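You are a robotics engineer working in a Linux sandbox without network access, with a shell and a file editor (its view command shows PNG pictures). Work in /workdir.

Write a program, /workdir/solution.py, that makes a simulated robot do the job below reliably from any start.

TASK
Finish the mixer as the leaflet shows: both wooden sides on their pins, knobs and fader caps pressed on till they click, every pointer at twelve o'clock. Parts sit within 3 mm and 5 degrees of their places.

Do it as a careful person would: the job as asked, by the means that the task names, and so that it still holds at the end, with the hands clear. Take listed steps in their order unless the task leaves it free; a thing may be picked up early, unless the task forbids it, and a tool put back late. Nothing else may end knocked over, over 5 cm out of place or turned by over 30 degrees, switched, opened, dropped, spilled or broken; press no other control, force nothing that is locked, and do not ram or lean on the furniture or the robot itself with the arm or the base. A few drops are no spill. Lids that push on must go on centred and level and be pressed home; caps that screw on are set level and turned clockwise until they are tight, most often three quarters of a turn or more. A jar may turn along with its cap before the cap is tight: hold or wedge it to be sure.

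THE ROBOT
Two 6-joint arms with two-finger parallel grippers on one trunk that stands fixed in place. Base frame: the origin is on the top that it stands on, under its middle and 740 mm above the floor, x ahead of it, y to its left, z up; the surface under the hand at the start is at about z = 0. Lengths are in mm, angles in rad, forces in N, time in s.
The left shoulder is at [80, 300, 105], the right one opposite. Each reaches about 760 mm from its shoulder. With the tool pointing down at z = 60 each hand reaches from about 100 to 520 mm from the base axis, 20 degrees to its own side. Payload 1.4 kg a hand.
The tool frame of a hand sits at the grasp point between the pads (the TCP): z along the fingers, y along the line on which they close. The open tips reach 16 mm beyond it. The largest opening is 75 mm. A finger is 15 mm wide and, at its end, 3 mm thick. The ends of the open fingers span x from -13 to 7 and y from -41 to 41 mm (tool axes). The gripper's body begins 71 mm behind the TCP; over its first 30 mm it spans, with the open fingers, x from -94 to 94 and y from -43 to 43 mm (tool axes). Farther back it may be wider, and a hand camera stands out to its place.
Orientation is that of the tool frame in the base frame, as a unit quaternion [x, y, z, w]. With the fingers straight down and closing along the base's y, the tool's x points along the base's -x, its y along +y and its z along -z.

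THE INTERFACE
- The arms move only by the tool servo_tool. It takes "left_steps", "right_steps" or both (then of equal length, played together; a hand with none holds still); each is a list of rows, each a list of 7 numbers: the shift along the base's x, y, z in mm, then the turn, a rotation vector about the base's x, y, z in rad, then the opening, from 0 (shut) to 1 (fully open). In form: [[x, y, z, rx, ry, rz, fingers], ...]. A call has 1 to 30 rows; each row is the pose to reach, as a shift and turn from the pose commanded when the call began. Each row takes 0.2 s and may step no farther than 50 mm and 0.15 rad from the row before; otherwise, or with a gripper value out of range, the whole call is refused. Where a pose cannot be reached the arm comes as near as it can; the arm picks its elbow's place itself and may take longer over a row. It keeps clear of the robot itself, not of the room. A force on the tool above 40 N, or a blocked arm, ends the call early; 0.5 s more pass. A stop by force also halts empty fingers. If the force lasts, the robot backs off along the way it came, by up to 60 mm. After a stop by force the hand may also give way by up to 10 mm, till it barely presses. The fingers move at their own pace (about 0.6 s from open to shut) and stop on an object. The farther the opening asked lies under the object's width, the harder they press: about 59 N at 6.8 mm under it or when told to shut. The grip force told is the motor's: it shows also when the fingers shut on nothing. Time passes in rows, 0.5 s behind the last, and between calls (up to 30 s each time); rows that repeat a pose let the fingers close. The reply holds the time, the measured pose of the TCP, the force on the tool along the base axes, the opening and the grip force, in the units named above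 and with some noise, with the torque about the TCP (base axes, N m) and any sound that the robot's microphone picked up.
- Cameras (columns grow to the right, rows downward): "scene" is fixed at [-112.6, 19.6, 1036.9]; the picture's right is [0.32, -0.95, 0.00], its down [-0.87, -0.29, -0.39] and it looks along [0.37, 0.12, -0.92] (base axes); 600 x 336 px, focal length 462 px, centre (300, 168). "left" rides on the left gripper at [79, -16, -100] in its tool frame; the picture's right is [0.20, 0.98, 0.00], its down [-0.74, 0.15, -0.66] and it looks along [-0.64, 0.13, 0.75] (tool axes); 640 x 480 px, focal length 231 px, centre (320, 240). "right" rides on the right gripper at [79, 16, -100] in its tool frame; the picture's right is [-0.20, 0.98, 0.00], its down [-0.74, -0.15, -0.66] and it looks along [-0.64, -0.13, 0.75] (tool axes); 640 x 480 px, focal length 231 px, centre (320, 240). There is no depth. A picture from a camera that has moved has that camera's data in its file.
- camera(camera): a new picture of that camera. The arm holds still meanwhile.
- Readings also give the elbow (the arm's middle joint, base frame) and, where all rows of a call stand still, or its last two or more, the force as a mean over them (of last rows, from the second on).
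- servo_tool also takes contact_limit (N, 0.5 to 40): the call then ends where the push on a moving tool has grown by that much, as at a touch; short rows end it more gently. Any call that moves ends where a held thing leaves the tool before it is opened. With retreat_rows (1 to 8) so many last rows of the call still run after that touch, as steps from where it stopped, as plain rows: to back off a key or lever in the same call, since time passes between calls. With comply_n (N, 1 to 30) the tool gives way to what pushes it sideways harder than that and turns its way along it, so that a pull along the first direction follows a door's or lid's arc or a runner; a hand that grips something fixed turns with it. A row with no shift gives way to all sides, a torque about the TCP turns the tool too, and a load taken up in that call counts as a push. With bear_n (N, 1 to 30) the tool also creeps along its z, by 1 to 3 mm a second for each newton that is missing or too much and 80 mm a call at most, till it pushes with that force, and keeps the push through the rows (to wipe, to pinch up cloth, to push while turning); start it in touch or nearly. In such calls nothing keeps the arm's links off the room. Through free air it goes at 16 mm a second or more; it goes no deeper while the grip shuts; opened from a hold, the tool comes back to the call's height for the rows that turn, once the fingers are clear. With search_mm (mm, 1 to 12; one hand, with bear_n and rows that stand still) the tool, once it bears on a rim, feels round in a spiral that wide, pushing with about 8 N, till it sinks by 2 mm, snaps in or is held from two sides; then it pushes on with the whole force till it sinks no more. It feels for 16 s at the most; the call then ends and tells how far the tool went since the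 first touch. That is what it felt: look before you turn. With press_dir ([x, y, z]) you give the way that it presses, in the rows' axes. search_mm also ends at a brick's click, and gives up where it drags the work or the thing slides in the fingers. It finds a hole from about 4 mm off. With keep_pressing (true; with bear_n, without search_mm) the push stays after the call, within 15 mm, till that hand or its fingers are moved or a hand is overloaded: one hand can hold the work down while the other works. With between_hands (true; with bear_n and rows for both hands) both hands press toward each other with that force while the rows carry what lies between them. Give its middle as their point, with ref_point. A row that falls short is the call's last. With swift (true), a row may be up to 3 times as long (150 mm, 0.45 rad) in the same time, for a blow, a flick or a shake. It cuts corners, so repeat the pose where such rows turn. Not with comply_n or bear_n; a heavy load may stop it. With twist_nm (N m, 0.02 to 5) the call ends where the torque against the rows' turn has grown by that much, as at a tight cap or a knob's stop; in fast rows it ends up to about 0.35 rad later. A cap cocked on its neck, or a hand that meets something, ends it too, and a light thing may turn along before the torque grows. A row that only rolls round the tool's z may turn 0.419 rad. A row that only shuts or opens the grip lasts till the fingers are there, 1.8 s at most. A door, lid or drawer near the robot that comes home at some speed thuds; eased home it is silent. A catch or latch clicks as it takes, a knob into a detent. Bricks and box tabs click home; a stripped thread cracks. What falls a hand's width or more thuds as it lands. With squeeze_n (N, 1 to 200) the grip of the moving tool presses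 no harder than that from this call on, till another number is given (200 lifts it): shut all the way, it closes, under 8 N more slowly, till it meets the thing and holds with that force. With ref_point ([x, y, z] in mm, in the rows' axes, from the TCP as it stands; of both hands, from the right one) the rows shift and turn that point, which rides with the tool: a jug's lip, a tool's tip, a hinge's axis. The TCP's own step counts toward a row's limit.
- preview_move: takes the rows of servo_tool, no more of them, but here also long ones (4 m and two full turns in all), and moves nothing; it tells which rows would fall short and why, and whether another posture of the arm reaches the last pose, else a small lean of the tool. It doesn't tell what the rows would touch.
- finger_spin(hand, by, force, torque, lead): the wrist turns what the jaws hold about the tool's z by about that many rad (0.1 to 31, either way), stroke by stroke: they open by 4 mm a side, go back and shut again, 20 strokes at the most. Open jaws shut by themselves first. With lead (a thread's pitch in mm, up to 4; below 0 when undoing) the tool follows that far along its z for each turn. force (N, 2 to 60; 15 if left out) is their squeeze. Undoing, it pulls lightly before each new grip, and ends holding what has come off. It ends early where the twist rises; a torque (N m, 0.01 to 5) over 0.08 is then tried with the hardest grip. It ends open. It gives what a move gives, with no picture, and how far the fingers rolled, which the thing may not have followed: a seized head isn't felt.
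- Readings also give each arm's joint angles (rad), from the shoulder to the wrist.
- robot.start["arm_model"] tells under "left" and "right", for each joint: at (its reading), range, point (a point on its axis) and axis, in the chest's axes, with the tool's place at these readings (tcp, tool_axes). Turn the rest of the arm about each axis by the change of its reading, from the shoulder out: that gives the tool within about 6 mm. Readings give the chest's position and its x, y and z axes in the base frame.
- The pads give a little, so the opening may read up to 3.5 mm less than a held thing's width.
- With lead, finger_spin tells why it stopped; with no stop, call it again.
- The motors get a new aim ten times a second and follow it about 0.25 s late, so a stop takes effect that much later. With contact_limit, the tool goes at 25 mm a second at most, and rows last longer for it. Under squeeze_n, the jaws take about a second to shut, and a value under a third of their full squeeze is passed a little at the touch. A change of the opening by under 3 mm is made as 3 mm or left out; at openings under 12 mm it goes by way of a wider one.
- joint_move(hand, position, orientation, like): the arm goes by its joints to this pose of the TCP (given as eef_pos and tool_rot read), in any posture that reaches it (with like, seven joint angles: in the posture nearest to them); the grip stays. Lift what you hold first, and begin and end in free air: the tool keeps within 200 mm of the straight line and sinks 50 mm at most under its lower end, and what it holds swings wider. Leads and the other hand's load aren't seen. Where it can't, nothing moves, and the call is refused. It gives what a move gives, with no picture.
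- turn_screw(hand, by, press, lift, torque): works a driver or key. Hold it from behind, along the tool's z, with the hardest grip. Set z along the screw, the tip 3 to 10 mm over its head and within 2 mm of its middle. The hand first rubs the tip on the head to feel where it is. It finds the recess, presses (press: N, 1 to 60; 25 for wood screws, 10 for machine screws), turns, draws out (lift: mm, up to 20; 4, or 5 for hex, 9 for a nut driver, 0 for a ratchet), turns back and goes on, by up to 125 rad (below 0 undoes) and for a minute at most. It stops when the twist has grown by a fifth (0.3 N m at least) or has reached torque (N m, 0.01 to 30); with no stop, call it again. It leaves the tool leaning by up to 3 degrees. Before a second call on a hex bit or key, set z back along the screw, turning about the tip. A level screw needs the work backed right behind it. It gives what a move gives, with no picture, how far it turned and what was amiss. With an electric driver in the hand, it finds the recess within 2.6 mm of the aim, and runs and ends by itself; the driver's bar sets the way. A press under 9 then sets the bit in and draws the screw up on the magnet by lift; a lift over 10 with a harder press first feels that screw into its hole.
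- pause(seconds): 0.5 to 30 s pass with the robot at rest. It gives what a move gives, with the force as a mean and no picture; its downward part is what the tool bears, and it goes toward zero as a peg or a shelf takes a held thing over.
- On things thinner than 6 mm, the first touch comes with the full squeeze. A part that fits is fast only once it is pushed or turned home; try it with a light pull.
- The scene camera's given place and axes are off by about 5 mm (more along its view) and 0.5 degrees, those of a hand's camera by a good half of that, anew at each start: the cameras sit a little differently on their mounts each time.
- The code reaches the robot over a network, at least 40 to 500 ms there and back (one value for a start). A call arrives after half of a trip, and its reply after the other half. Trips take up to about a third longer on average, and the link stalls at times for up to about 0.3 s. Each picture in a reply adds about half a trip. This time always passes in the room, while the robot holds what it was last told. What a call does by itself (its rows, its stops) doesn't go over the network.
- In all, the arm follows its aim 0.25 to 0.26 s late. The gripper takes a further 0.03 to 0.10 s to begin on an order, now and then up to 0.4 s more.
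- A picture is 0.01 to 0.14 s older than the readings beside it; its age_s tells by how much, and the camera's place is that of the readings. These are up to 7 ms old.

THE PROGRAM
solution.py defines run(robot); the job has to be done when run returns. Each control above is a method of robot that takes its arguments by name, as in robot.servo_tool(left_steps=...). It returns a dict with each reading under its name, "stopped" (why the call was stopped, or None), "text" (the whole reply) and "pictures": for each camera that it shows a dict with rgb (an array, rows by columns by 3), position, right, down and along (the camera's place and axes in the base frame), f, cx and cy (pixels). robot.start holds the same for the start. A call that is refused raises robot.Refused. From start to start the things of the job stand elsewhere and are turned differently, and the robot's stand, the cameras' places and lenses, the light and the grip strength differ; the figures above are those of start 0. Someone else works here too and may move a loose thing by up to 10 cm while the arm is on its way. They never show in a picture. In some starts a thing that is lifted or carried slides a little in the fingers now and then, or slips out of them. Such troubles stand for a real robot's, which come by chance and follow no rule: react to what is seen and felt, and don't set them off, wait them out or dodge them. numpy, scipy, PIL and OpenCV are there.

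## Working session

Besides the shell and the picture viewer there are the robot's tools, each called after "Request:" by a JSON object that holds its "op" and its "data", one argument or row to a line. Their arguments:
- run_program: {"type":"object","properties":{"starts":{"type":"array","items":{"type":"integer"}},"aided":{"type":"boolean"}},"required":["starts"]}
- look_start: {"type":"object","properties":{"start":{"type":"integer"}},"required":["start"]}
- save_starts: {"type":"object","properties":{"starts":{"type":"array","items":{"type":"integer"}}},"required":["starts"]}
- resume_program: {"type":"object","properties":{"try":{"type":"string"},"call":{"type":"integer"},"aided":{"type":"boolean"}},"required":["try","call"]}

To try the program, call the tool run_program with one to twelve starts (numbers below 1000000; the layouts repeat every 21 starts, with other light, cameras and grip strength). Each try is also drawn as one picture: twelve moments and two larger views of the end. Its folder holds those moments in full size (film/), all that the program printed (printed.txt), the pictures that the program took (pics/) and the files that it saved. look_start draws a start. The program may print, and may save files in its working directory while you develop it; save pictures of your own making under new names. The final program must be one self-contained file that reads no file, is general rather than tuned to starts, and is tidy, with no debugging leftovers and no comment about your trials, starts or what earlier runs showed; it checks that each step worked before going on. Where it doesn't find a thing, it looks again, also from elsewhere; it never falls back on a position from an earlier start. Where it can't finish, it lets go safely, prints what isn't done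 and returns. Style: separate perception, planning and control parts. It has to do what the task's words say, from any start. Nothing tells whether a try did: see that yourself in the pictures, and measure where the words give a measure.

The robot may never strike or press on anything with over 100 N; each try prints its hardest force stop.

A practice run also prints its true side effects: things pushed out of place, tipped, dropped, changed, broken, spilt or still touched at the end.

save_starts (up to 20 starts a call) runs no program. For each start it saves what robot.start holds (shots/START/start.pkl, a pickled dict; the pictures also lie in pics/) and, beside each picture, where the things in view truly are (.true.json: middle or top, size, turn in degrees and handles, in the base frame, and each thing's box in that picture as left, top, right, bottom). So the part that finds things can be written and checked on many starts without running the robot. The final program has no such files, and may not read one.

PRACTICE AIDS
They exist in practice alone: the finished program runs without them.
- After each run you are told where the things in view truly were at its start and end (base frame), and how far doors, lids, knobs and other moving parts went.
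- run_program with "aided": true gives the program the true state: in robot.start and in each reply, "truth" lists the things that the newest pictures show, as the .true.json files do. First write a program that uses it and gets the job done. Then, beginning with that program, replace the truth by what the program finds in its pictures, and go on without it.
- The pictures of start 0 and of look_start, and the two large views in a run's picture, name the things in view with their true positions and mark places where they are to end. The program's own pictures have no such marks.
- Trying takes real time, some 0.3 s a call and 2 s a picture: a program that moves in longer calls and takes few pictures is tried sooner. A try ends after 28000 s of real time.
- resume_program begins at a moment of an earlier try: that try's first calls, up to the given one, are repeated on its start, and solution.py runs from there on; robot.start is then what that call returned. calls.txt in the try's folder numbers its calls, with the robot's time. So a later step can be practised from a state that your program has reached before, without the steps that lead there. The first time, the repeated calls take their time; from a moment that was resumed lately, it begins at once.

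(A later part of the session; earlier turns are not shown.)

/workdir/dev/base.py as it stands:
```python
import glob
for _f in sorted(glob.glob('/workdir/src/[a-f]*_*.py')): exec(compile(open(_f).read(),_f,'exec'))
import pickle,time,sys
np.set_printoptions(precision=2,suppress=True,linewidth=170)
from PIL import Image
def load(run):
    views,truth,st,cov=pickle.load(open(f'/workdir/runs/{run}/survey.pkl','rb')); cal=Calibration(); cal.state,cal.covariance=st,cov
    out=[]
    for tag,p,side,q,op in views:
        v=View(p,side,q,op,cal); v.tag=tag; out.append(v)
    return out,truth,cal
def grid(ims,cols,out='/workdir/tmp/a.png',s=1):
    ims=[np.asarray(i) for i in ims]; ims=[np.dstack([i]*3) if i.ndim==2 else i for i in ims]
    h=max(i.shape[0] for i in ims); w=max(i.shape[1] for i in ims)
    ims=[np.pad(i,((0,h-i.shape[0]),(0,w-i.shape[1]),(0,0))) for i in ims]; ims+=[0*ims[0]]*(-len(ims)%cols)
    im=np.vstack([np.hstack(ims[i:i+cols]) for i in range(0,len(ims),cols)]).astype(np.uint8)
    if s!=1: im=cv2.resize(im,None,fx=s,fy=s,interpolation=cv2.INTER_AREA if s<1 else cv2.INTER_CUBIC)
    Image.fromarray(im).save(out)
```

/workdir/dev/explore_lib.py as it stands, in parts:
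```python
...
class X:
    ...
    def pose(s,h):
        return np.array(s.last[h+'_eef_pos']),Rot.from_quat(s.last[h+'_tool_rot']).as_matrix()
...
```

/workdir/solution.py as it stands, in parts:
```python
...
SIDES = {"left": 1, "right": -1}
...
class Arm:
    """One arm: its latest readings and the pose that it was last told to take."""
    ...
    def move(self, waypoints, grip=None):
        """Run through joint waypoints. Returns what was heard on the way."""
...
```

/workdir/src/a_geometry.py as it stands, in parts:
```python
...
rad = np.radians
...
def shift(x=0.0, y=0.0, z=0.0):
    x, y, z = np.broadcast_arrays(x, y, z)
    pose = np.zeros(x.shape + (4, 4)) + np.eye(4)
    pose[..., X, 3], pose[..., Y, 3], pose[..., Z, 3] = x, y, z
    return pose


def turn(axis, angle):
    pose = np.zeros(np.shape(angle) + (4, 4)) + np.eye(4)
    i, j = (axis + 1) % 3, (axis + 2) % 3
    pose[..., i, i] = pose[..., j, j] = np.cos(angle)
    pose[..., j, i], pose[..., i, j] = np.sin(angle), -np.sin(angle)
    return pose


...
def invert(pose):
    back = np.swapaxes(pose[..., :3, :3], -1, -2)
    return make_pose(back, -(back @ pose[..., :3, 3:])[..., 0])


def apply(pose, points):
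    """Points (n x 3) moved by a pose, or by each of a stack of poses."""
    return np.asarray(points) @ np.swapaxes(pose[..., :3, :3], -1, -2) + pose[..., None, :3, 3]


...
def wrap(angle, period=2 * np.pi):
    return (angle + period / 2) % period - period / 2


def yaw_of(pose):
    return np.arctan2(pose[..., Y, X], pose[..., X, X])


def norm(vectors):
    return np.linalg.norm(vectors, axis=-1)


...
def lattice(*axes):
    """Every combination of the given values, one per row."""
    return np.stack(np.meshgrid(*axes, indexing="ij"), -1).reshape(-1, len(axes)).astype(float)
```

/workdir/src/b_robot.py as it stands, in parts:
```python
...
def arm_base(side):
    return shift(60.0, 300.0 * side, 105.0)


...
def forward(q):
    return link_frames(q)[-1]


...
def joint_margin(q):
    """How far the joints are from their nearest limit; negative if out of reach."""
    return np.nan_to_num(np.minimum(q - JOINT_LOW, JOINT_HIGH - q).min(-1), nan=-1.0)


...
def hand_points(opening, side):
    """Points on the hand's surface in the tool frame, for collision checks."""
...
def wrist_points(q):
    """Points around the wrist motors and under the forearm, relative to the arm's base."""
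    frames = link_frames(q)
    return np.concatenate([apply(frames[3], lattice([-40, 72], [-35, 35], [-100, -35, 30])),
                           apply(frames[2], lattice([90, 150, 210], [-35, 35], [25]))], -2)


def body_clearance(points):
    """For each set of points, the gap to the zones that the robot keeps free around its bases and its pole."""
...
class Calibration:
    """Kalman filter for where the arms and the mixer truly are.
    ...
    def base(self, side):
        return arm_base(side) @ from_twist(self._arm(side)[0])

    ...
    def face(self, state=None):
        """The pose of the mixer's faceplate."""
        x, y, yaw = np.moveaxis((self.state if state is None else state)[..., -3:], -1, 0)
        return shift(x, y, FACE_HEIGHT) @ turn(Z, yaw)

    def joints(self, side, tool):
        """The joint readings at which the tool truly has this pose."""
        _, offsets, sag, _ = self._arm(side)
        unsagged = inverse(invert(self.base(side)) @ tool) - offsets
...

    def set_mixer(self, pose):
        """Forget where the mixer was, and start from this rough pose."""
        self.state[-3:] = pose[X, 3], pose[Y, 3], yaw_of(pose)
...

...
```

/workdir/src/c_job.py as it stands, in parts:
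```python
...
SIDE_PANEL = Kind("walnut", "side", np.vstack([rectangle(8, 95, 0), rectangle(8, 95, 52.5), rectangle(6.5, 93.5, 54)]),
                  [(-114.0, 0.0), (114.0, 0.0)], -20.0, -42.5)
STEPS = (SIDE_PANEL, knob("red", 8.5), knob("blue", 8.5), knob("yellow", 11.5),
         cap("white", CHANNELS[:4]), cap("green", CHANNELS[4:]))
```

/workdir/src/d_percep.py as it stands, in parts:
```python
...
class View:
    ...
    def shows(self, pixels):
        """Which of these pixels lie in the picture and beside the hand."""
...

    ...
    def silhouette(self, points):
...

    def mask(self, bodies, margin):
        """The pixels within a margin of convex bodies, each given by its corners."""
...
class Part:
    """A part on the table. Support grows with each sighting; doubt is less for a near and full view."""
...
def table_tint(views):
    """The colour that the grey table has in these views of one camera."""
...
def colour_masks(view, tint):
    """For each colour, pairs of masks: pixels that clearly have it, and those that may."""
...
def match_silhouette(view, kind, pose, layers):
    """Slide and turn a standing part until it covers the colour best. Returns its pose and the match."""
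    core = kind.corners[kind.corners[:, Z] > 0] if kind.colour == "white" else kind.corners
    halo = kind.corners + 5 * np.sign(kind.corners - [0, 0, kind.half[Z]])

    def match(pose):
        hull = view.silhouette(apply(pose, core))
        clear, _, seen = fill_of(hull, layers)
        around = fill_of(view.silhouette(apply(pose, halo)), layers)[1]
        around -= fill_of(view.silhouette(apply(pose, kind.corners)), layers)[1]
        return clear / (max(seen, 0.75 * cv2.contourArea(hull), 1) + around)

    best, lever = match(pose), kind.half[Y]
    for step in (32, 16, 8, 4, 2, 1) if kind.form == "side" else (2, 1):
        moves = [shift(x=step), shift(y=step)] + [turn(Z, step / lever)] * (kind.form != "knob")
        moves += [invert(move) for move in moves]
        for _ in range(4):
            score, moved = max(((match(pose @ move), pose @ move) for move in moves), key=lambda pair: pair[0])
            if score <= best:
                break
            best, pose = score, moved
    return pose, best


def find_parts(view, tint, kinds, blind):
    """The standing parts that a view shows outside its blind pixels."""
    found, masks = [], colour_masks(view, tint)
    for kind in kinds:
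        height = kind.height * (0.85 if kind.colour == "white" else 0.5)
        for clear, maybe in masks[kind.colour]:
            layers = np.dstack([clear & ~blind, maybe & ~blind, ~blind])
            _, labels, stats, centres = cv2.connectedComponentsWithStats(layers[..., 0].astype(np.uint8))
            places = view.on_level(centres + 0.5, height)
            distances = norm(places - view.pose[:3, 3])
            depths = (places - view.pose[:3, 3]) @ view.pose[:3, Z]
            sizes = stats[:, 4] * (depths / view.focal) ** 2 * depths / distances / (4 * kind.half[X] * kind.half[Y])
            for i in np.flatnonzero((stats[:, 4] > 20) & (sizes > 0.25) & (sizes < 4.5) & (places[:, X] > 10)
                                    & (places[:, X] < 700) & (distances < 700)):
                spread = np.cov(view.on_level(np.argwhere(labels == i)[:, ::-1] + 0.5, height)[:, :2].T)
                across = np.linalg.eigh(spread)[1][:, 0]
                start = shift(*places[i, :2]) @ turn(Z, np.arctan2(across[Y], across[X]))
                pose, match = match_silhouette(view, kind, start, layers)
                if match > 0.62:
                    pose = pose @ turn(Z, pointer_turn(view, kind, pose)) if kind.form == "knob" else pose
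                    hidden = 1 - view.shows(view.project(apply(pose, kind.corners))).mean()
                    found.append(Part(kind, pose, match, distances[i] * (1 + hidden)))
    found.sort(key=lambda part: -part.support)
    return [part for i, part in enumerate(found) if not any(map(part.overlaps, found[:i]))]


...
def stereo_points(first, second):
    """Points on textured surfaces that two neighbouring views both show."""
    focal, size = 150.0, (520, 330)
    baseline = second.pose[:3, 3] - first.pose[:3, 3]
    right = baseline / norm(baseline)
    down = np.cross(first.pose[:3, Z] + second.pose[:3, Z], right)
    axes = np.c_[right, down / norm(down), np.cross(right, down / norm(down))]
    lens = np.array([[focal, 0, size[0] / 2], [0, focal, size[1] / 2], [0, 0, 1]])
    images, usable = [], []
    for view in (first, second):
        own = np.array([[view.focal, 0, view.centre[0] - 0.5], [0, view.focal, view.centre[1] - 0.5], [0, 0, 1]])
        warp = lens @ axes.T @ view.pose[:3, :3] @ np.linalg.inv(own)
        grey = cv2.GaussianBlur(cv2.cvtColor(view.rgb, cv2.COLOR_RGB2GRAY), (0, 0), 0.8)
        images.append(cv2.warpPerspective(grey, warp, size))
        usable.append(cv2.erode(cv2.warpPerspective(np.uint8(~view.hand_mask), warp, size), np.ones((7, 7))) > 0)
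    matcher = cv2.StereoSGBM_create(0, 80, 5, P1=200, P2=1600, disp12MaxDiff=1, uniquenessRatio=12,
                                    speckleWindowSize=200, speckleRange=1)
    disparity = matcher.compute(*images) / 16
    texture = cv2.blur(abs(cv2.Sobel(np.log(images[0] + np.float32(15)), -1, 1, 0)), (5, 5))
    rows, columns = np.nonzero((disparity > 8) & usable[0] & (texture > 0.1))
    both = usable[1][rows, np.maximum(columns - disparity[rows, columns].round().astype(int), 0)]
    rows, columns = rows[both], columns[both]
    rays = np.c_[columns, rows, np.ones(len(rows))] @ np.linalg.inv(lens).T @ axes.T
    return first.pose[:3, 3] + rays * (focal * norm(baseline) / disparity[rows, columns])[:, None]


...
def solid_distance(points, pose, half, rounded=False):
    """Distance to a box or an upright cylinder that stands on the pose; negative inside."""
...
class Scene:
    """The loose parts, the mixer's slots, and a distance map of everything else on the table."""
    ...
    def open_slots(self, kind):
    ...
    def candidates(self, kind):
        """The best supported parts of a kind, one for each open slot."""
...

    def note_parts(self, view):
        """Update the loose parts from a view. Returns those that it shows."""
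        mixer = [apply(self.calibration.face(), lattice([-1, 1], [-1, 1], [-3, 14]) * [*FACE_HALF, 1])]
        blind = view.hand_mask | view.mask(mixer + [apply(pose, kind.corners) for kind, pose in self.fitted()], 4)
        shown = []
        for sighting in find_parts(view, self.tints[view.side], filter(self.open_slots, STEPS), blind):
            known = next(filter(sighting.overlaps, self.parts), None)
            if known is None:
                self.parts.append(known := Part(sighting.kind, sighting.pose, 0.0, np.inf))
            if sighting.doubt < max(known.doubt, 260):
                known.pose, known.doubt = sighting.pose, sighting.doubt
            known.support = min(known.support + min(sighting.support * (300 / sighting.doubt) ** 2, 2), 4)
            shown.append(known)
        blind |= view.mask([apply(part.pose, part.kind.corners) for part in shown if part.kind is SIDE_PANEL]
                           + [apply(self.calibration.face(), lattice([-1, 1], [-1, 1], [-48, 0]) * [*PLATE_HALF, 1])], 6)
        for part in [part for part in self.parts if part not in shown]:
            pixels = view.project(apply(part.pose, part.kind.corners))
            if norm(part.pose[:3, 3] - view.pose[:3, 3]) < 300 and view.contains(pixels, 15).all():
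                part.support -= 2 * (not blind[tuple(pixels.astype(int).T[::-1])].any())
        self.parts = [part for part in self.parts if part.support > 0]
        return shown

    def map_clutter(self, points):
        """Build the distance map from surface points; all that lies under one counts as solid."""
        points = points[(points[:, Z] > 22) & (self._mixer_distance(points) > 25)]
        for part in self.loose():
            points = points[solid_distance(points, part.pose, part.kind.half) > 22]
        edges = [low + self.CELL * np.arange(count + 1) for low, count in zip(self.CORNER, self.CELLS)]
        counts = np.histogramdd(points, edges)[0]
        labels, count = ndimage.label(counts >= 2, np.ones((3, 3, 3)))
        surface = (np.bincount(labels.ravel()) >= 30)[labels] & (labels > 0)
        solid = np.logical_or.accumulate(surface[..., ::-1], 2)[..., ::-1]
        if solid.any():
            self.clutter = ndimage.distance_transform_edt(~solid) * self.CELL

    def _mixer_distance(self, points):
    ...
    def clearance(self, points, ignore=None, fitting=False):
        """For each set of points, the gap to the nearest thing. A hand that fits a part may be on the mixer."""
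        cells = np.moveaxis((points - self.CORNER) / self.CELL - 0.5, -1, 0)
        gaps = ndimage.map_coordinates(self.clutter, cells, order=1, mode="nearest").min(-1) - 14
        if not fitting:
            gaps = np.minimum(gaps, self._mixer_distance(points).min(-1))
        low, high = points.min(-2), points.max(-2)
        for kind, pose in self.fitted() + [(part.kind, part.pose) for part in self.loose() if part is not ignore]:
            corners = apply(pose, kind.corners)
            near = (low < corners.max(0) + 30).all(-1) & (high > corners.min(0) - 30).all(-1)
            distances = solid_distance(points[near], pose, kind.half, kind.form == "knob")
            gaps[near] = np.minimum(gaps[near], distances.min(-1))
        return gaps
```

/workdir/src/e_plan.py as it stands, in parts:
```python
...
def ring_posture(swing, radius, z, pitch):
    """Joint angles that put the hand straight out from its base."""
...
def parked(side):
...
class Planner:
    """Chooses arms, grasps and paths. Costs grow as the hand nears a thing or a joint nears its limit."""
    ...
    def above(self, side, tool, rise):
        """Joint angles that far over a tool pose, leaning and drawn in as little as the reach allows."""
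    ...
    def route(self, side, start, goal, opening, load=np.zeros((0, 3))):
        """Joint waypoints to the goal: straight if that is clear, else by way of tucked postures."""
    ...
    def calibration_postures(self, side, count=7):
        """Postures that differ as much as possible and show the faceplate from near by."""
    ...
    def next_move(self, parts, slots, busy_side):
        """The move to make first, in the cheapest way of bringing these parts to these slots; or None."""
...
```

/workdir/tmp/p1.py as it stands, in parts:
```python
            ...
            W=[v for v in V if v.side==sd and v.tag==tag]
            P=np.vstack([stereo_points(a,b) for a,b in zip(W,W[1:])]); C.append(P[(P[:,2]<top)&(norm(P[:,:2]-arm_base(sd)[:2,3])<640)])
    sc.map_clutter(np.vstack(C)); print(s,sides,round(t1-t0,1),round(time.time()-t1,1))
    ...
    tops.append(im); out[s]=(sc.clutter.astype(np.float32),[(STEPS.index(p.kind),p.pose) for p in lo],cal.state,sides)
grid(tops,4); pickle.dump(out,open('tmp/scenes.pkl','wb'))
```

View /workdir/tmp/a.png

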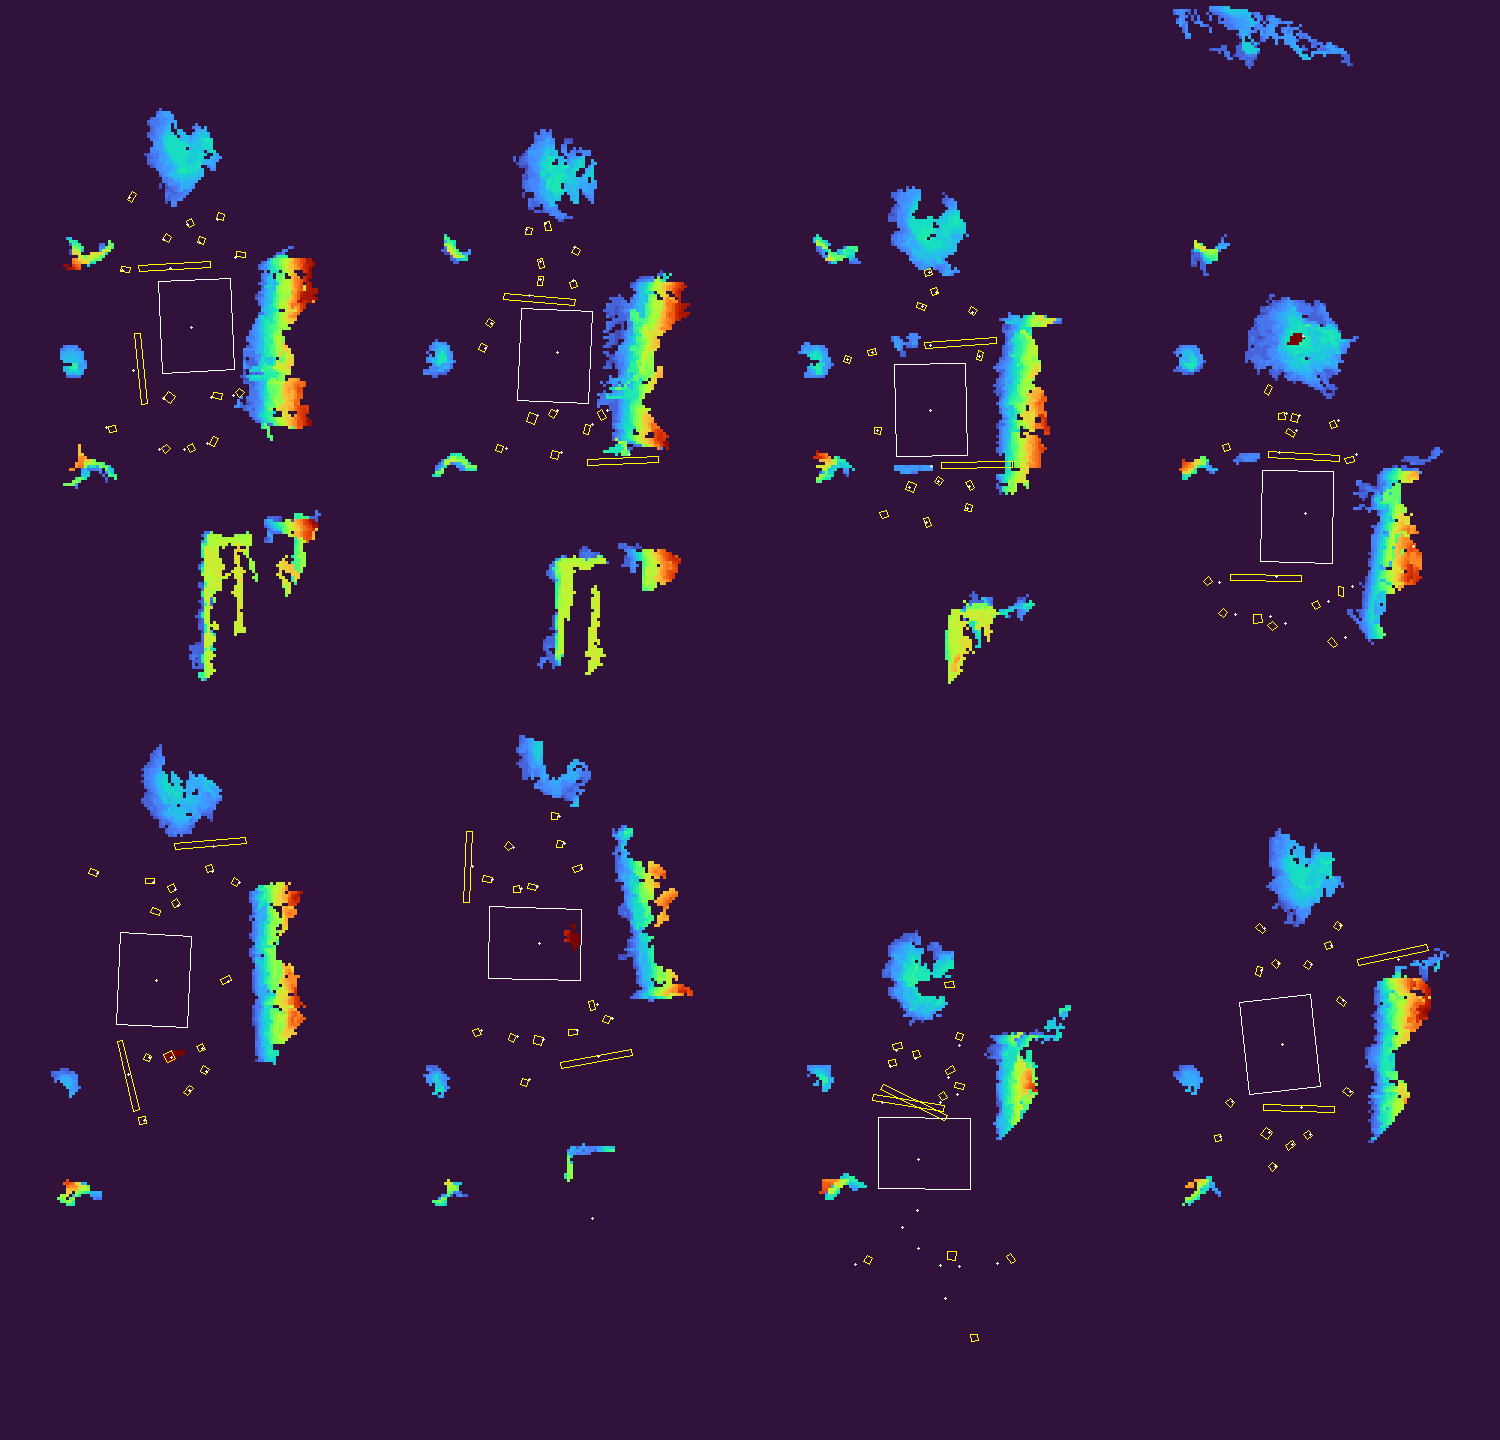

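```bash
cd /workdir; cat > tmp/p2.py <<'E'
exec(open('/workdir/dev/base.py').read())
L=pickle.load(open('tmp/layouts.pkl','rb')); ims=[]
for s in (2,9):
    V,T,cal=load(f'013_start{s}'); TT=[t for t in L[s] if 'side panel' in t['name']]
    tint={sd:table_tint([v for v in V if v.side==sd and v.tag=='low']) for sd in (1,-1)}
    for n,v in enumerate(V):
        blind=v.hand_mask|v.mask([apply(cal.face(),lattice([-105,105],[-95,95],[-3,14]))],4)
        for p in find_parts(v,tint[v.side],[SIDE_PANEL],blind):
            t=min(TT,key=lambda t:norm(p.pose[:2,3]-t['centre'][:2])); e=invert(shift(*t['centre'][:2])@turn(Z,rad(t['yaw'])))@p.pose
            if norm(e[:2,3])>200: continue
            if abs(e[1,3])>45:
                print(s,n,v.tag,round(p.support,2),round(p.doubt),e[:2,3].round(),round(np.degrees(wrap(yaw_of(e),np.pi))))
                im=v.rgb.copy(); m=colour_masks(v,tint[v.side])['walnut'][0][0]&~blind; im[m]=im[m]//2+np.uint8([120,0,120]); cv2.polylines(im,[v.silhouette(apply(p.pose,p.kind.corners)).astype(np.int32)],True,(0,255,0)); ims.append(im)
    if s==9:
      for sd in (1,-1):
        W=[v for v in V if v.side==sd and v.tag=='high']
        for a,b in zip(W,W[1:]):
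            P=stereo_points(a,b); d=norm(P-a.pose[:3,3]); print(np.histogram(d,[0,180,200,220,240,260,280,300,350])[0],end=' ')
grid(ims[:9],3,s=.7)
E
python3 tmp/p2.py
```

```text
2 18 cal 0.82 216 [-18.  79.] 12
2 34 cal 0.7 377 [ 2. 78.] -3
2 38 cal 0.69 222 [ -1. 120.] 0
9 7 low 0.71 759 [78. 87.] -60
9 13 cal 0.69 445 [  3. -88.] 57
9 14 cal 0.66 505 [  2. -98.] 57
9 15 cal 0.68 280 [24. 59.] -12
9 15 cal 0.67 495 [ 19. -82.] 54
9 16 cal 0.7 438 [ 15. -77.] 54
9 16 cal 0.66 217 [15. 67.] -7
9 17 cal 0.7 441 [ 17. -77.] 52
9 17 cal 0.68 214 [14. 61.] -6
9 18 cal 0.7 436 [ 12. -77.] 53
9 18 cal 0.67 214 [14. 63.] -6
9 19 cal 0.66 494 [ 13. -73.] 55
9 20 cal 0.66 451 [ 44. -54.] -52
9 30 low 0.87 362 [ 8. 45.] -2
9 36 cal 0.71 394 [ 12. -76.] 53
9 37 cal 0.7 281 [  8. 108.] -1
[96 44  0  0  0  0  0  0] [  0   4 200  14   0   0   0   0] [0 0 0 0 0 0 0 0] [0 2 0 0 0 0 0 0] [ 612   65    0    0    0    0    0 1857] [   3   16    0    0    0    0    0 1444] [9 0 0 0 0 0 0 0] [ 72   0   0   0   0   0   0 720] [  29    0    0    0    0    0    0 2216] [  0   0   0   0   0   0   0 923] [0 0 0 0 0 0 0 0] [0 0 0 0 0 0 0 0] 
```

View /workdir/tmp/a.png

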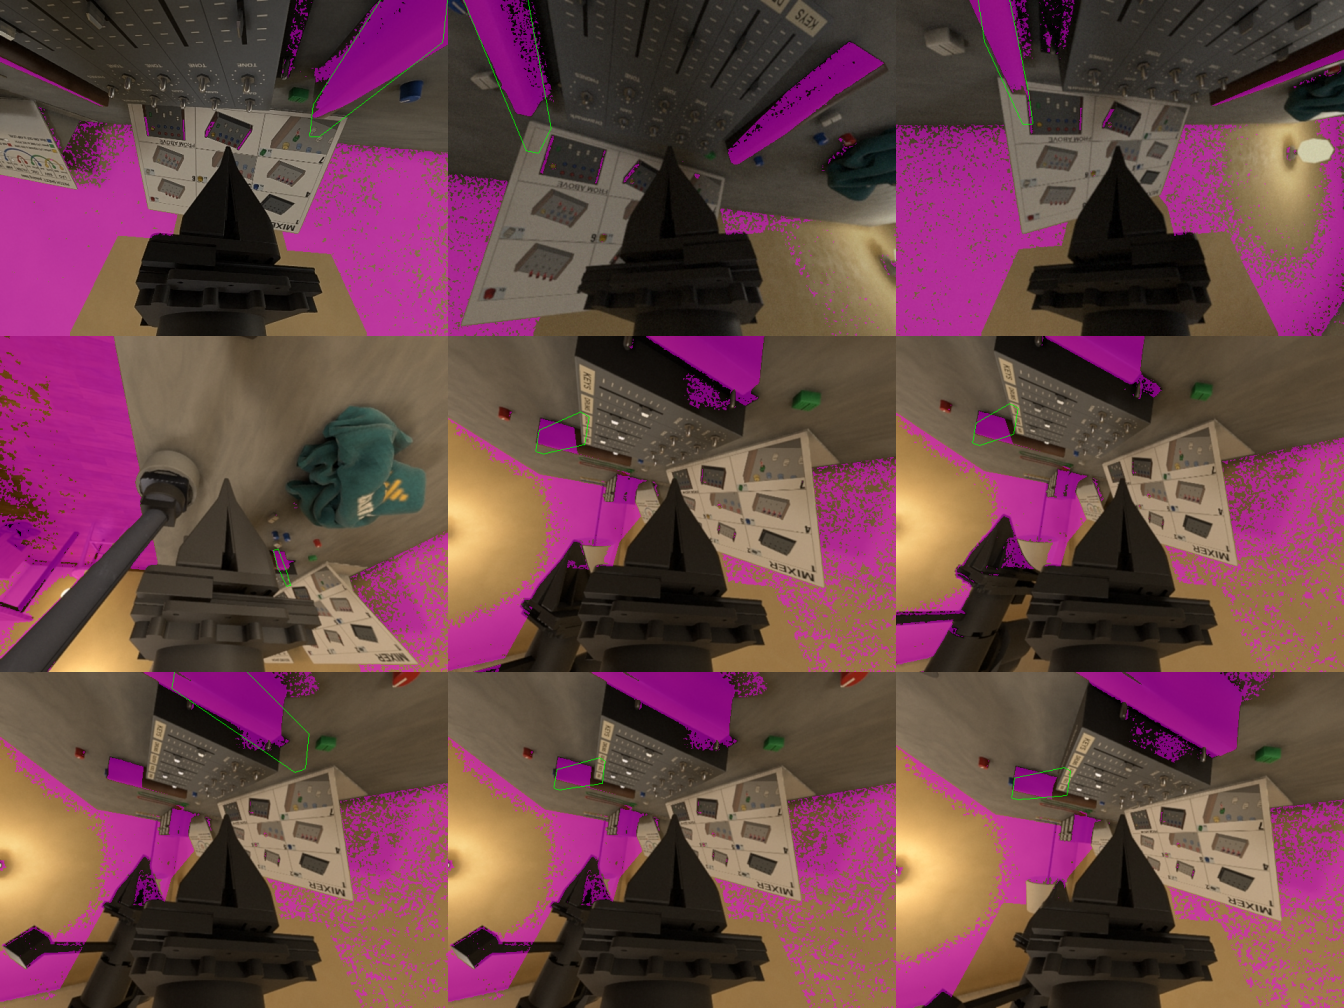

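```bash
cd /workdir; python3 - <<'E'
p='src/d_percep.py'; s=open(p).read()
s=s.replace("max(seen, 0.75 * cv2.contourArea(hull), 1)","max(seen, least_shown * cv2.contourArea(hull), 1)")
s=s.replace('''    halo = kind.corners + 5 * np.sign(kind.corners - [0, 0, kind.half[Z]])
''','''    halo = kind.corners + 5 * np.sign(kind.corners - [0, 0, kind.half[Z]])
    least_shown = 0.25 if kind is SIDE_PANEL else 0.75
''')
s=s.replace("distances[i] * (1 + hidden)))","distances[i] * (1 + 2 * hidden) / match))")
s=s.replace("if match > 0.62:","if match > (0.72 if kind is SIDE_PANEL else 0.62):")
s=s.replace('''    def note_parts(self, view):
        """Update the loose parts from a view. Returns those that it shows."""''','''    def note_parts(self, view, target=None):
        """Update the loose parts from a view, which is aimed at the target if any. Returns those that it shows."""''')
s=s.replace("if sighting.doubt < max(known.doubt, 260):","if known is target or sighting.doubt < 1.1 * known.doubt:")
s=s.replace("min(sighting.support * (300 / sighting.doubt) ** 2, 2)","min((350 / sighting.doubt) ** 2, 2)")
s=s.replace('''    """Points on textured surfaces that two neighbouring views both show."""''','''    """Points on textured things above the table that two neighbouring views both show."""''')
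s=s.replace('''    return first.pose[:3, 3] + rays * (focal * norm(baseline) / disparity[rows, columns])[:, None]
''','''    rays *= (focal * norm(baseline) / disparity[rows, columns])[:, None]
    points, ranges, height = first.pose[:3, 3] + rays, norm(rays), first.pose[Z, 3]
    return points[(ranges > 0.76 * height) & (ranges < 2 * height) & (points[:, Z] > 14 + 0.03 * ranges)
                  & (points[:, Z] < height - 110)]
''')
s=s.replace("points = points[(points[:, Z] > 22) & (self._mixer_distance(points) > 25)]","points = points[self._mixer_distance(points) > 25]")
s=s.replace('''mode="nearest").min(-1) - 14''','''mode="nearest").min(-1) / 2 - 3''')
open(p,'w').write(s)
p='tmp/p1.py'; s=open(p).read()
s=s.replace("C.append(P[(P[:,2]<top)&(norm(P[:,:2]-arm_base(sd)[:2,3])<640)])","C.append(P)").replace("grid(tops,4)","grid([t[100:640] for t in tops],4)")
open(p,'w').write(s)
E
python3 tmp/p1.py
```

```text
0 [1, -1] 10.1 0.9
   least 1.3 16 best extra (0.5, 'white')
1 [1, -1] 9.6 0.9
   least 2.5 16 best extra (0.6, 'white')
2 [1, -1] 8.9 0.8
   least 3.3 16 best extra (1.0, 'white')
9 [1, -1] 8.8 0.8
   least 1.4 16 best extra (0.6, 'white')
3 [1] 3.9 0.4
   least 0.2 16 best extra (0.7, 'white')
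4 [1] 3.5 0.4
   least 0.2 16 best extra (0.2, 'white')
6 [1] 3.0 0.5
   least 0.2 14 best extra (0.3, 'green')
16 [1] 4.1 0.5
   least 0.2 16 best extra (0.5, 'white')
```

View /workdir/tmp/a.png

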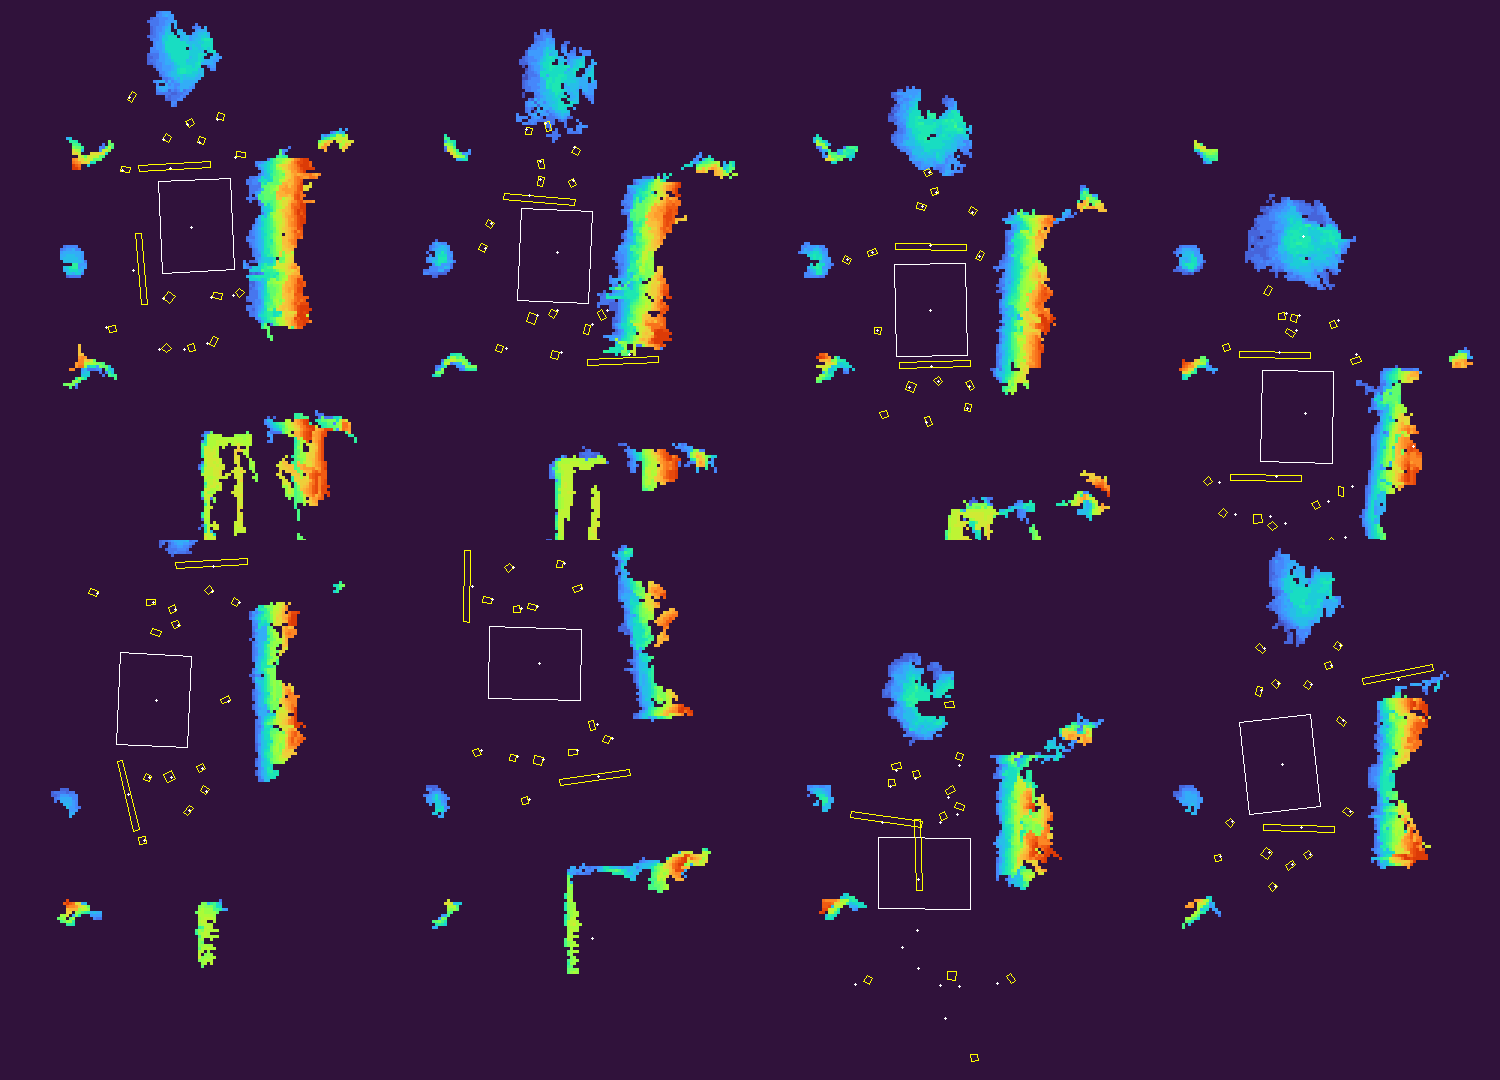

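```bash
cd /workdir; python3 - <<'E'
p='src/d_percep.py'; s=open(p).read()
s=s.replace("points = points[self._mixer_distance(points) > 25]","points = points[(self._mixer_distance(points) > 25) & (body_clearance(points[:, None] * [1, 1, 0]) > 50)]")
open(p,'w').write(s)
E
cat > tmp/p3.py <<'E'
exec(open('/workdir/dev/base.py').read())
L=pickle.load(open('tmp/layouts.pkl','rb')); SC=pickle.load(open('tmp/scenes.pkl','rb'))
def scene(s):
    cal=Calibration(); sc=Scene(cal); m=L[s][0]; cal.set_mixer(shift(*m['centre'])@turn(Z,rad(m['yaw'])))
    for t in L[s]:
        for k in STEPS:
            if t['name'].split()[0]==k.colour and t['name'].split()[-1] in ('knob','cap','panel'): sc.parts.append(Part(k,shift(*t['centre'][:2])@turn(Z,rad(t['yaw'])),4,200))
    g=lattice(np.arange(0,200,3),np.arange(-210,210,3)); P=np.c_[g[:,0]+505,g[:,1]+m['centre'][1]-15,25+g[:,0]*1.25]
    for p in sc.parts: P=P[solid_distance(P*[1,1,0],p.pose,p.kind.half)>25]
    sc.map_clutter(P)
    for sl,y in zip(sc.slots[-5:],[-30,-55,-40,-62,-36]): sl.y=y
    return cal,sc
if __name__=='__main__':
  for s in map(int,sys.argv[1:]):
    cal,sc=scene(s); pl=Planner(sc); pl.sides=[sd for sd in (1,-1) if len(pl.calibration_postures(sd))]; t0=time.time(); out=[]; side=1; q=parked(1); vias=0; worst=99
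    for k in STEPS:
        for n in range(12):
            if not sc.candidates(k): break
            mv=pl.next_move(sc.candidates(k),sc.open_slots(k),side)
            if mv is None: out.append(f'FAIL({k.name} {[p.pose[:2,3].round().tolist() for p in sc.candidates(k)]})'); break
            if mv.side!=side: q=parked(mv.side)
            side=mv.side; pitch=round(np.degrees(np.arcsin(-mv.grasp[Z,X])))
            out.append(f"{k.colour[0]}{'L' if side>0 else 'R'}{'*' if mv.place is not None else ''}{mv.cost:.0f}"+(f'/{pitch}' if pitch else ''))
            a=pl.above(side,mv.part.pose@mv.grasp,CARRY_HEIGHT)
            goal=mv.place if mv.place is not None else cal.face()@shift(mv.slot.x,mv.slot.y,k.seat)@turn(Z,mv.flip)
            b=pl.above(side,goal@mv.grasp,CARRY_HEIGHT-goal[Z,3]); assert min(joint_margin(a),joint_margin(b))>0.02
            load=apply(invert(mv.grasp),lattice([-1,1],np.linspace(-1,1,5),[0])*k.half)
            r1=pl.route(side,q,a,30); sc.parts.remove(mv.part); r2=pl.route(side,a,b,16,load); vias+=len(r1)+len(r2)-2
            for st,r,ld in ((q,r1,load[:0]),(a,r2,load)):
                Q=np.vstack([np.linspace(x,y,20) for x,y in zip([st]+r,r)]); worst=min(worst,pl.clearance(side,Q,20,ld).min())
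            q=b
            if mv.place is None: mv.slot.filled=True
            else: mv.part.pose=mv.place; sc.parts.append(mv.part)
    print(s,pl.sides,f'{time.time()-t0:.0f}s vias {vias} gap {worst:.0f}:',' '.join(out),flush=True)
E
(python3 tmp/p3.py 0 1 2 3 4 5 6 7 8 9 10 > tmp/o1.txt 2>&1 &  python3 tmp/p3.py 11 12 13 14 15 16 17 18 19 20 > tmp/o2.txt 2>&1; wait); cat tmp/o1.txt tmp/o2.txt
```

```text
0 [1, -1] 2s vias 0 gap 31: wL0 wR2/12 rR0/-12 rL0 rL1 rL6 bL0 bL1 bR1/-12 bR4/12 yR1/12 wR0 wL0 wR1/-12 wL2 gL8/24
1 [1, -1] 2s vias 1 gap 14: wL2 wR2/12 rR0 rR0/-12 rL0 rL0 bL0 bR0 bL1 bR4 yR7/12 wR0 wL0 wL1 wR4/12 gL2/12
2 [1, -1] 2s vias 0 gap 27: wL1/12 wR5 rR0 rR0 rR0 rL2/12 bL0/-12 bR0 bL2/12 yR1 wR0 wR0 wR0/-12 wR1 gR2/12
3 [1, -1] 2s vias 1 gap 36: wL0 wL1/12 rL0 rL0 rL0 rL0 bL0 bL0 bL0 bL1/12 yL0 wL0 wL0/-12 wL0/-12 wL1
4 [1, -1] 2s vias 1 gap 28: wL1/12 wL2 rL0 rL0 rL0 rL0 bL0 bL0 bL0 bL9/-12 yL0 wL0 wL0 wL1 wL1 gL0
5 [1, -1] 3s vias 1 gap 17: wR1 wL*22/-12 wR6/24 rR0 rR0 rL0 rR1 bL0 bR0 bR2/12 bR5 yR1 wL0 wL0 wR2 wR2/12 gL1
6 [1, -1] 2s vias 2 gap 24: wR1 wR1 rR0 rR0 rR0/-12 rR1 bR0 bR0 bR0 bR1 yR0 wR0 wR0 wR1 wR2/-12 gR0
7 [1, -1] 3s vias 0 gap 33: wL0 wR1 rR0 rR0 rR0 rL2 bL0 bL0 bR0 bR0 yR0 wR0 wL0 wL1 wR2/12 gL1/-12
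8 [1, -1] 2s vias 0 gap 11: wR1 wL3 rL0 rR1 rR1/12 rL2/12 bL0 bL0/-12 bR0 bR1/12 wR0 wR0 wL0 wL4/-12 gL3/12
9 [-1] 2s vias 0 gap 35: wR1 wR0 rR0 rR0 rR0 bR0 bR0 bR0 bR0 yR0 wR0 wR1/12 wR10/34 gR2
10 [1, -1] 2s vias 0 gap 37: wL0 wR1 rR0 rR0 rL0 rR1 bR0 bR0 bL1 bL0 yR1 wR0 wR0/-12 wL2 FAIL(white cap [[139.0, 236.0]]) FAIL(green cap [[445.0, 65.0]])
11 [1, -1] 2s vias 0 gap 7: wR1 wR1/12 rR0 rR9/24 rR*19/-12 rR0 bR0 bR0 bL1/-12 bL1/12 yR1 wR1 wR1 wL1/-12 wR3 gR1/12
12 [1, -1] 2s vias 0 gap 13: wR1 wR1/12 rR0 rR0 rR0 rR1 bR0 bL1/-12 bL1/-12 yR1 wR0 wR0 wR0 wR1 gR2/12
13 [1, -1] 2s vias 2 gap 11: wL0 wR1 rR0 rR0/-12 rL0 rL0 bL0 bR0 bR0 bL1 yR1 wR0 wL0 wL0 wR1
14 [1, -1] 2s vias 0 gap 27: wL0 wL2/12 rL0 rL0 rL0/-12 rR2/12 bR0 bR0 bL0 bL0 wL0 wL0 wR1 wR9/-12 gL2/12
15 [1, -1] 2s vias 0 gap 34: wR1 wR2 rR0 rR0 rR0 FAIL(red knob [[121.0, -216.0]]) bR0 bR0 bR0/-12 bR1/12 yR0 wR0 wR0 wR0 wR1 gR0
16 [1, -1] 2s vias 2 gap 8: wR1 wL*19/12 wL0 rL0 rL0 rL0 rR1 bR0 bR0 bL0 bL0 yL3 wL0 wL0 wR1 wL2/12 gL0
17 [1, -1] 2s vias 0 gap 38: wL0 wR1 rR0/-12 rL1 rR1/-12 rL2/12 bL0 bL0 bR0 bR5/24 yR1 wR0 wR0 wL1 wR2/12
18 [1, -1] 2s vias 0 gap 34: wL0 wR1 rR0 rR0 rL0 rL2 bL0 bL0 bR0 bR1/12 yR1/12 wR0 wL0 wL1 wR2 gL2/12
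19 [1, -1] 2s vias 0 gap 23: wL1/12 wR5 rR0 rR0 rR0 rR9/-12 bR0 bL2/12 yR1 wR0 wL1 wR1 wR1 gR5/-12
20 [1, -1] 3s vias 2 gap 2: wL0 wL1/12 rL0 rL0 rR0 FAIL(red knob [[88.0, -172.0]]) bR0 bR0 bL0 bL1/12 yR1 wR0 wR0 wL2 wL5/-12
```

```bash
cd /workdir; cat > tmp/p4.py <<'E'
exec(open('/workdir/tmp/p3.py').read().split("if __name__")[0])
P=np.array([t['centre'][:2]+[s] for s in L for t in L[s] if t['name'].split()[-1] in('knob','cap')])
loc=np.c_[P[:,0]-60,abs(P[:,1])-300]; d=norm(np.maximum(abs(loc)-[36,100],0)); o=np.argsort(d)[:12]
print(np.c_[P[o],d[o],norm(loc[o])].round()); print('pole',np.sort(norm(P[:,:2]-[-20,0]))[:5],'xmin',np.sort(P[:,0])[:5],'xmax',np.sort(P[:,0])[-8:])
for s,xy in ((10,(139,236)),(10,(445,65)),(15,(121,-216)),(20,(88,-172))):
    cal,sc=scene(s); pl=Planner(sc); p=min(sc.parts,key=lambda p:norm(p.pose[:2,3]-xy)); print(s,xy,p.kind.name,round(np.degrees(yaw_of(p.pose))))
    sc.parts=[x for x in sc.parts if STEPS.index(x.kind)>=STEPS.index(p.kind)]
    G=GRASPS[STEPS[1]]; T=p.pose@G.poses
    for side in (1,-1):
        q=cal.joints(side,T); m=np.minimum(joint_margin(q),joint_margin(cal.joints(side,shift(z=25)@T))); k=np.flatnonzero(m>.04)
        if not len(k): continue
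        pts=apply(arm_base(side),np.concatenate([apply(forward(q[k]),hand_points(33,side)),wrist_points(q[k])],-2))
        a=sc.clearance(pts,ignore=p); b=body_clearance(pts); o=np.argsort(-np.minimum(a,b))[:4]
        print('  ',side,len(k),[(int(k[i]//5*15),[0,-12,12,24,34][k[i]%5],int(a[i]),int(b[i])) for i in o])
E
python3 tmp/p4.py
```

```text
[[ 121. -216.   15.   25.  104.]
 [  88. -172.   20.   28.  131.]
 [ 124. -181.    0.   34.  135.]
 [ 139.  236.   10.   43.  102.]
 [ 141. -255.   11.   45.   93.]
 [ 101.  153.    8.   47.  153.]
 [  94. -150.   16.   50.  154.]
 [ 118.  148.    5.   56.  163.]
 [ 162. -195.   10.   66.  146.]
 [ 163.  245.   20.   67.  117.]
 [ 165.  253.   14.   69.  115.]
 [  93. -130.   18.   70.  173.]]
pole [107.19 119.   131.21 131.22 133.14] xmin [13. 60. 72. 88. 88.] xmax [471. 473. 476. 478. 479. 482. 487. 499.]
10 (139, 236) white cap -28
   1 78 [(45, -12, 75, 8), (30, 0, 79, 0), (30, -12, 62, 0), (60, -12, 93, 0)]
   -1 16 [(165, 34, 4, -1), (150, 34, 7, -4), (75, 24, 104, -9), (90, 24, 95, -11)]
10 (445, 65) green cap 159
   1 65 [(195, 12, 7, 246), (210, 12, 2, 263), (195, 0, 0, 270), (210, 0, 0, 283)]
   -1 19 [(195, 24, -3, 212), (315, 34, -4, 289), (210, 24, -4, 223), (300, 24, -5, 268)]
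15 (121, -216) red knob 175
   1 21 [(165, 24, 61, -18), (45, 34, -8, -19), (90, 34, 55, -19), (60, 34, 6, -21)]
   -1 79 [(180, 0, 22, -4), (180, -12, 0, -5), (195, 0, 23, -6), (195, -12, 0, -7)]
20 (88, -172) red knob -87
   1 55 [(0, 34, 3, -6), (0, 24, 4, -9), (345, 24, 1, -10), (15, 34, 1, -11)]
   -1 75 [(210, 0, -3, -11), (135, 0, -8, -12), (150, -12, -13, -8), (165, -12, -12, -13)]
```

```bash
cd /workdir; cat > dev/s3.py <<'E'

import pickle,time
def run(robot):
    cal=Calibration(); arms=[Arm(robot,n,cal) for n in SIDES]
    for a in arms: a.move([ring_posture(a.q[0],290,300,rad(30)),parked(a.side)],grip=0)
    a=arms[0]; a.move(ring_posture(0,260,150,0),grip=33)
    def prev(q):
        P=forward(q); row=np.r_[P[:3,3]-a.aim[:3,3],Rotation.from_matrix(P[:3,:3]@a.aim[:3,:3].T).as_rotvec(),33/75]
        try: r=robot.preview_move(left_steps=[row.tolist()])
        except robot.Refused as e: return {'text':'REF '+str(e)}
        return r
    out=[]; rng=np.random.default_rng(int(abs(robot.start['left_eef_pos'][0]*10))); G=GRASPS[STEPS[1]].poses
    while len(out)<450:
        own=rng.random()<.75; p=np.array([rng.uniform(-30,130),rng.uniform(-170,170)]); d=norm(np.maximum(abs(p)-[36,100],0))
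        if not 18<d<60: continue
        T=shift(60+p[0],(300 if own else -300)+p[1])@turn(Z,rng.uniform(0,7))@G; q=cal.joints(1,T); q=q[joint_margin(q)>.04]
        if not len(q): continue
        g=body_clearance(apply(arm_base(1),np.concatenate([apply(forward(q),hand_points(33,1)),wrist_points(q)],-2)))
        q=q[(g>-24)&(g<8)]
        if len(q): q=q[rng.integers(len(q))]; out.append((q,prev(q)['text']))
    pickle.dump((out,arms[1].q),open('prev.pkl','wb'))
E
cat src/[a-f]_*.py dev/s3.py > solution.py; python3 -c "
import pickle
L=pickle.load(open('tmp/layouts.pkl','rb'))
print([(s,t['name'][:8],t['centre'][:2]) for s in L for t in L[s] if t['centre'][0]<90])"
```

```text
[(5, 'blue mix', [13.0, -127.0]), (8, 'red mixe', [72.0, -55.0]), (13, 'red mixe', [88.0, -105.0]), (20, 'red mixe', [60.0, 104.0]), (20, 'red mixe', [88.0, -172.0])]
```

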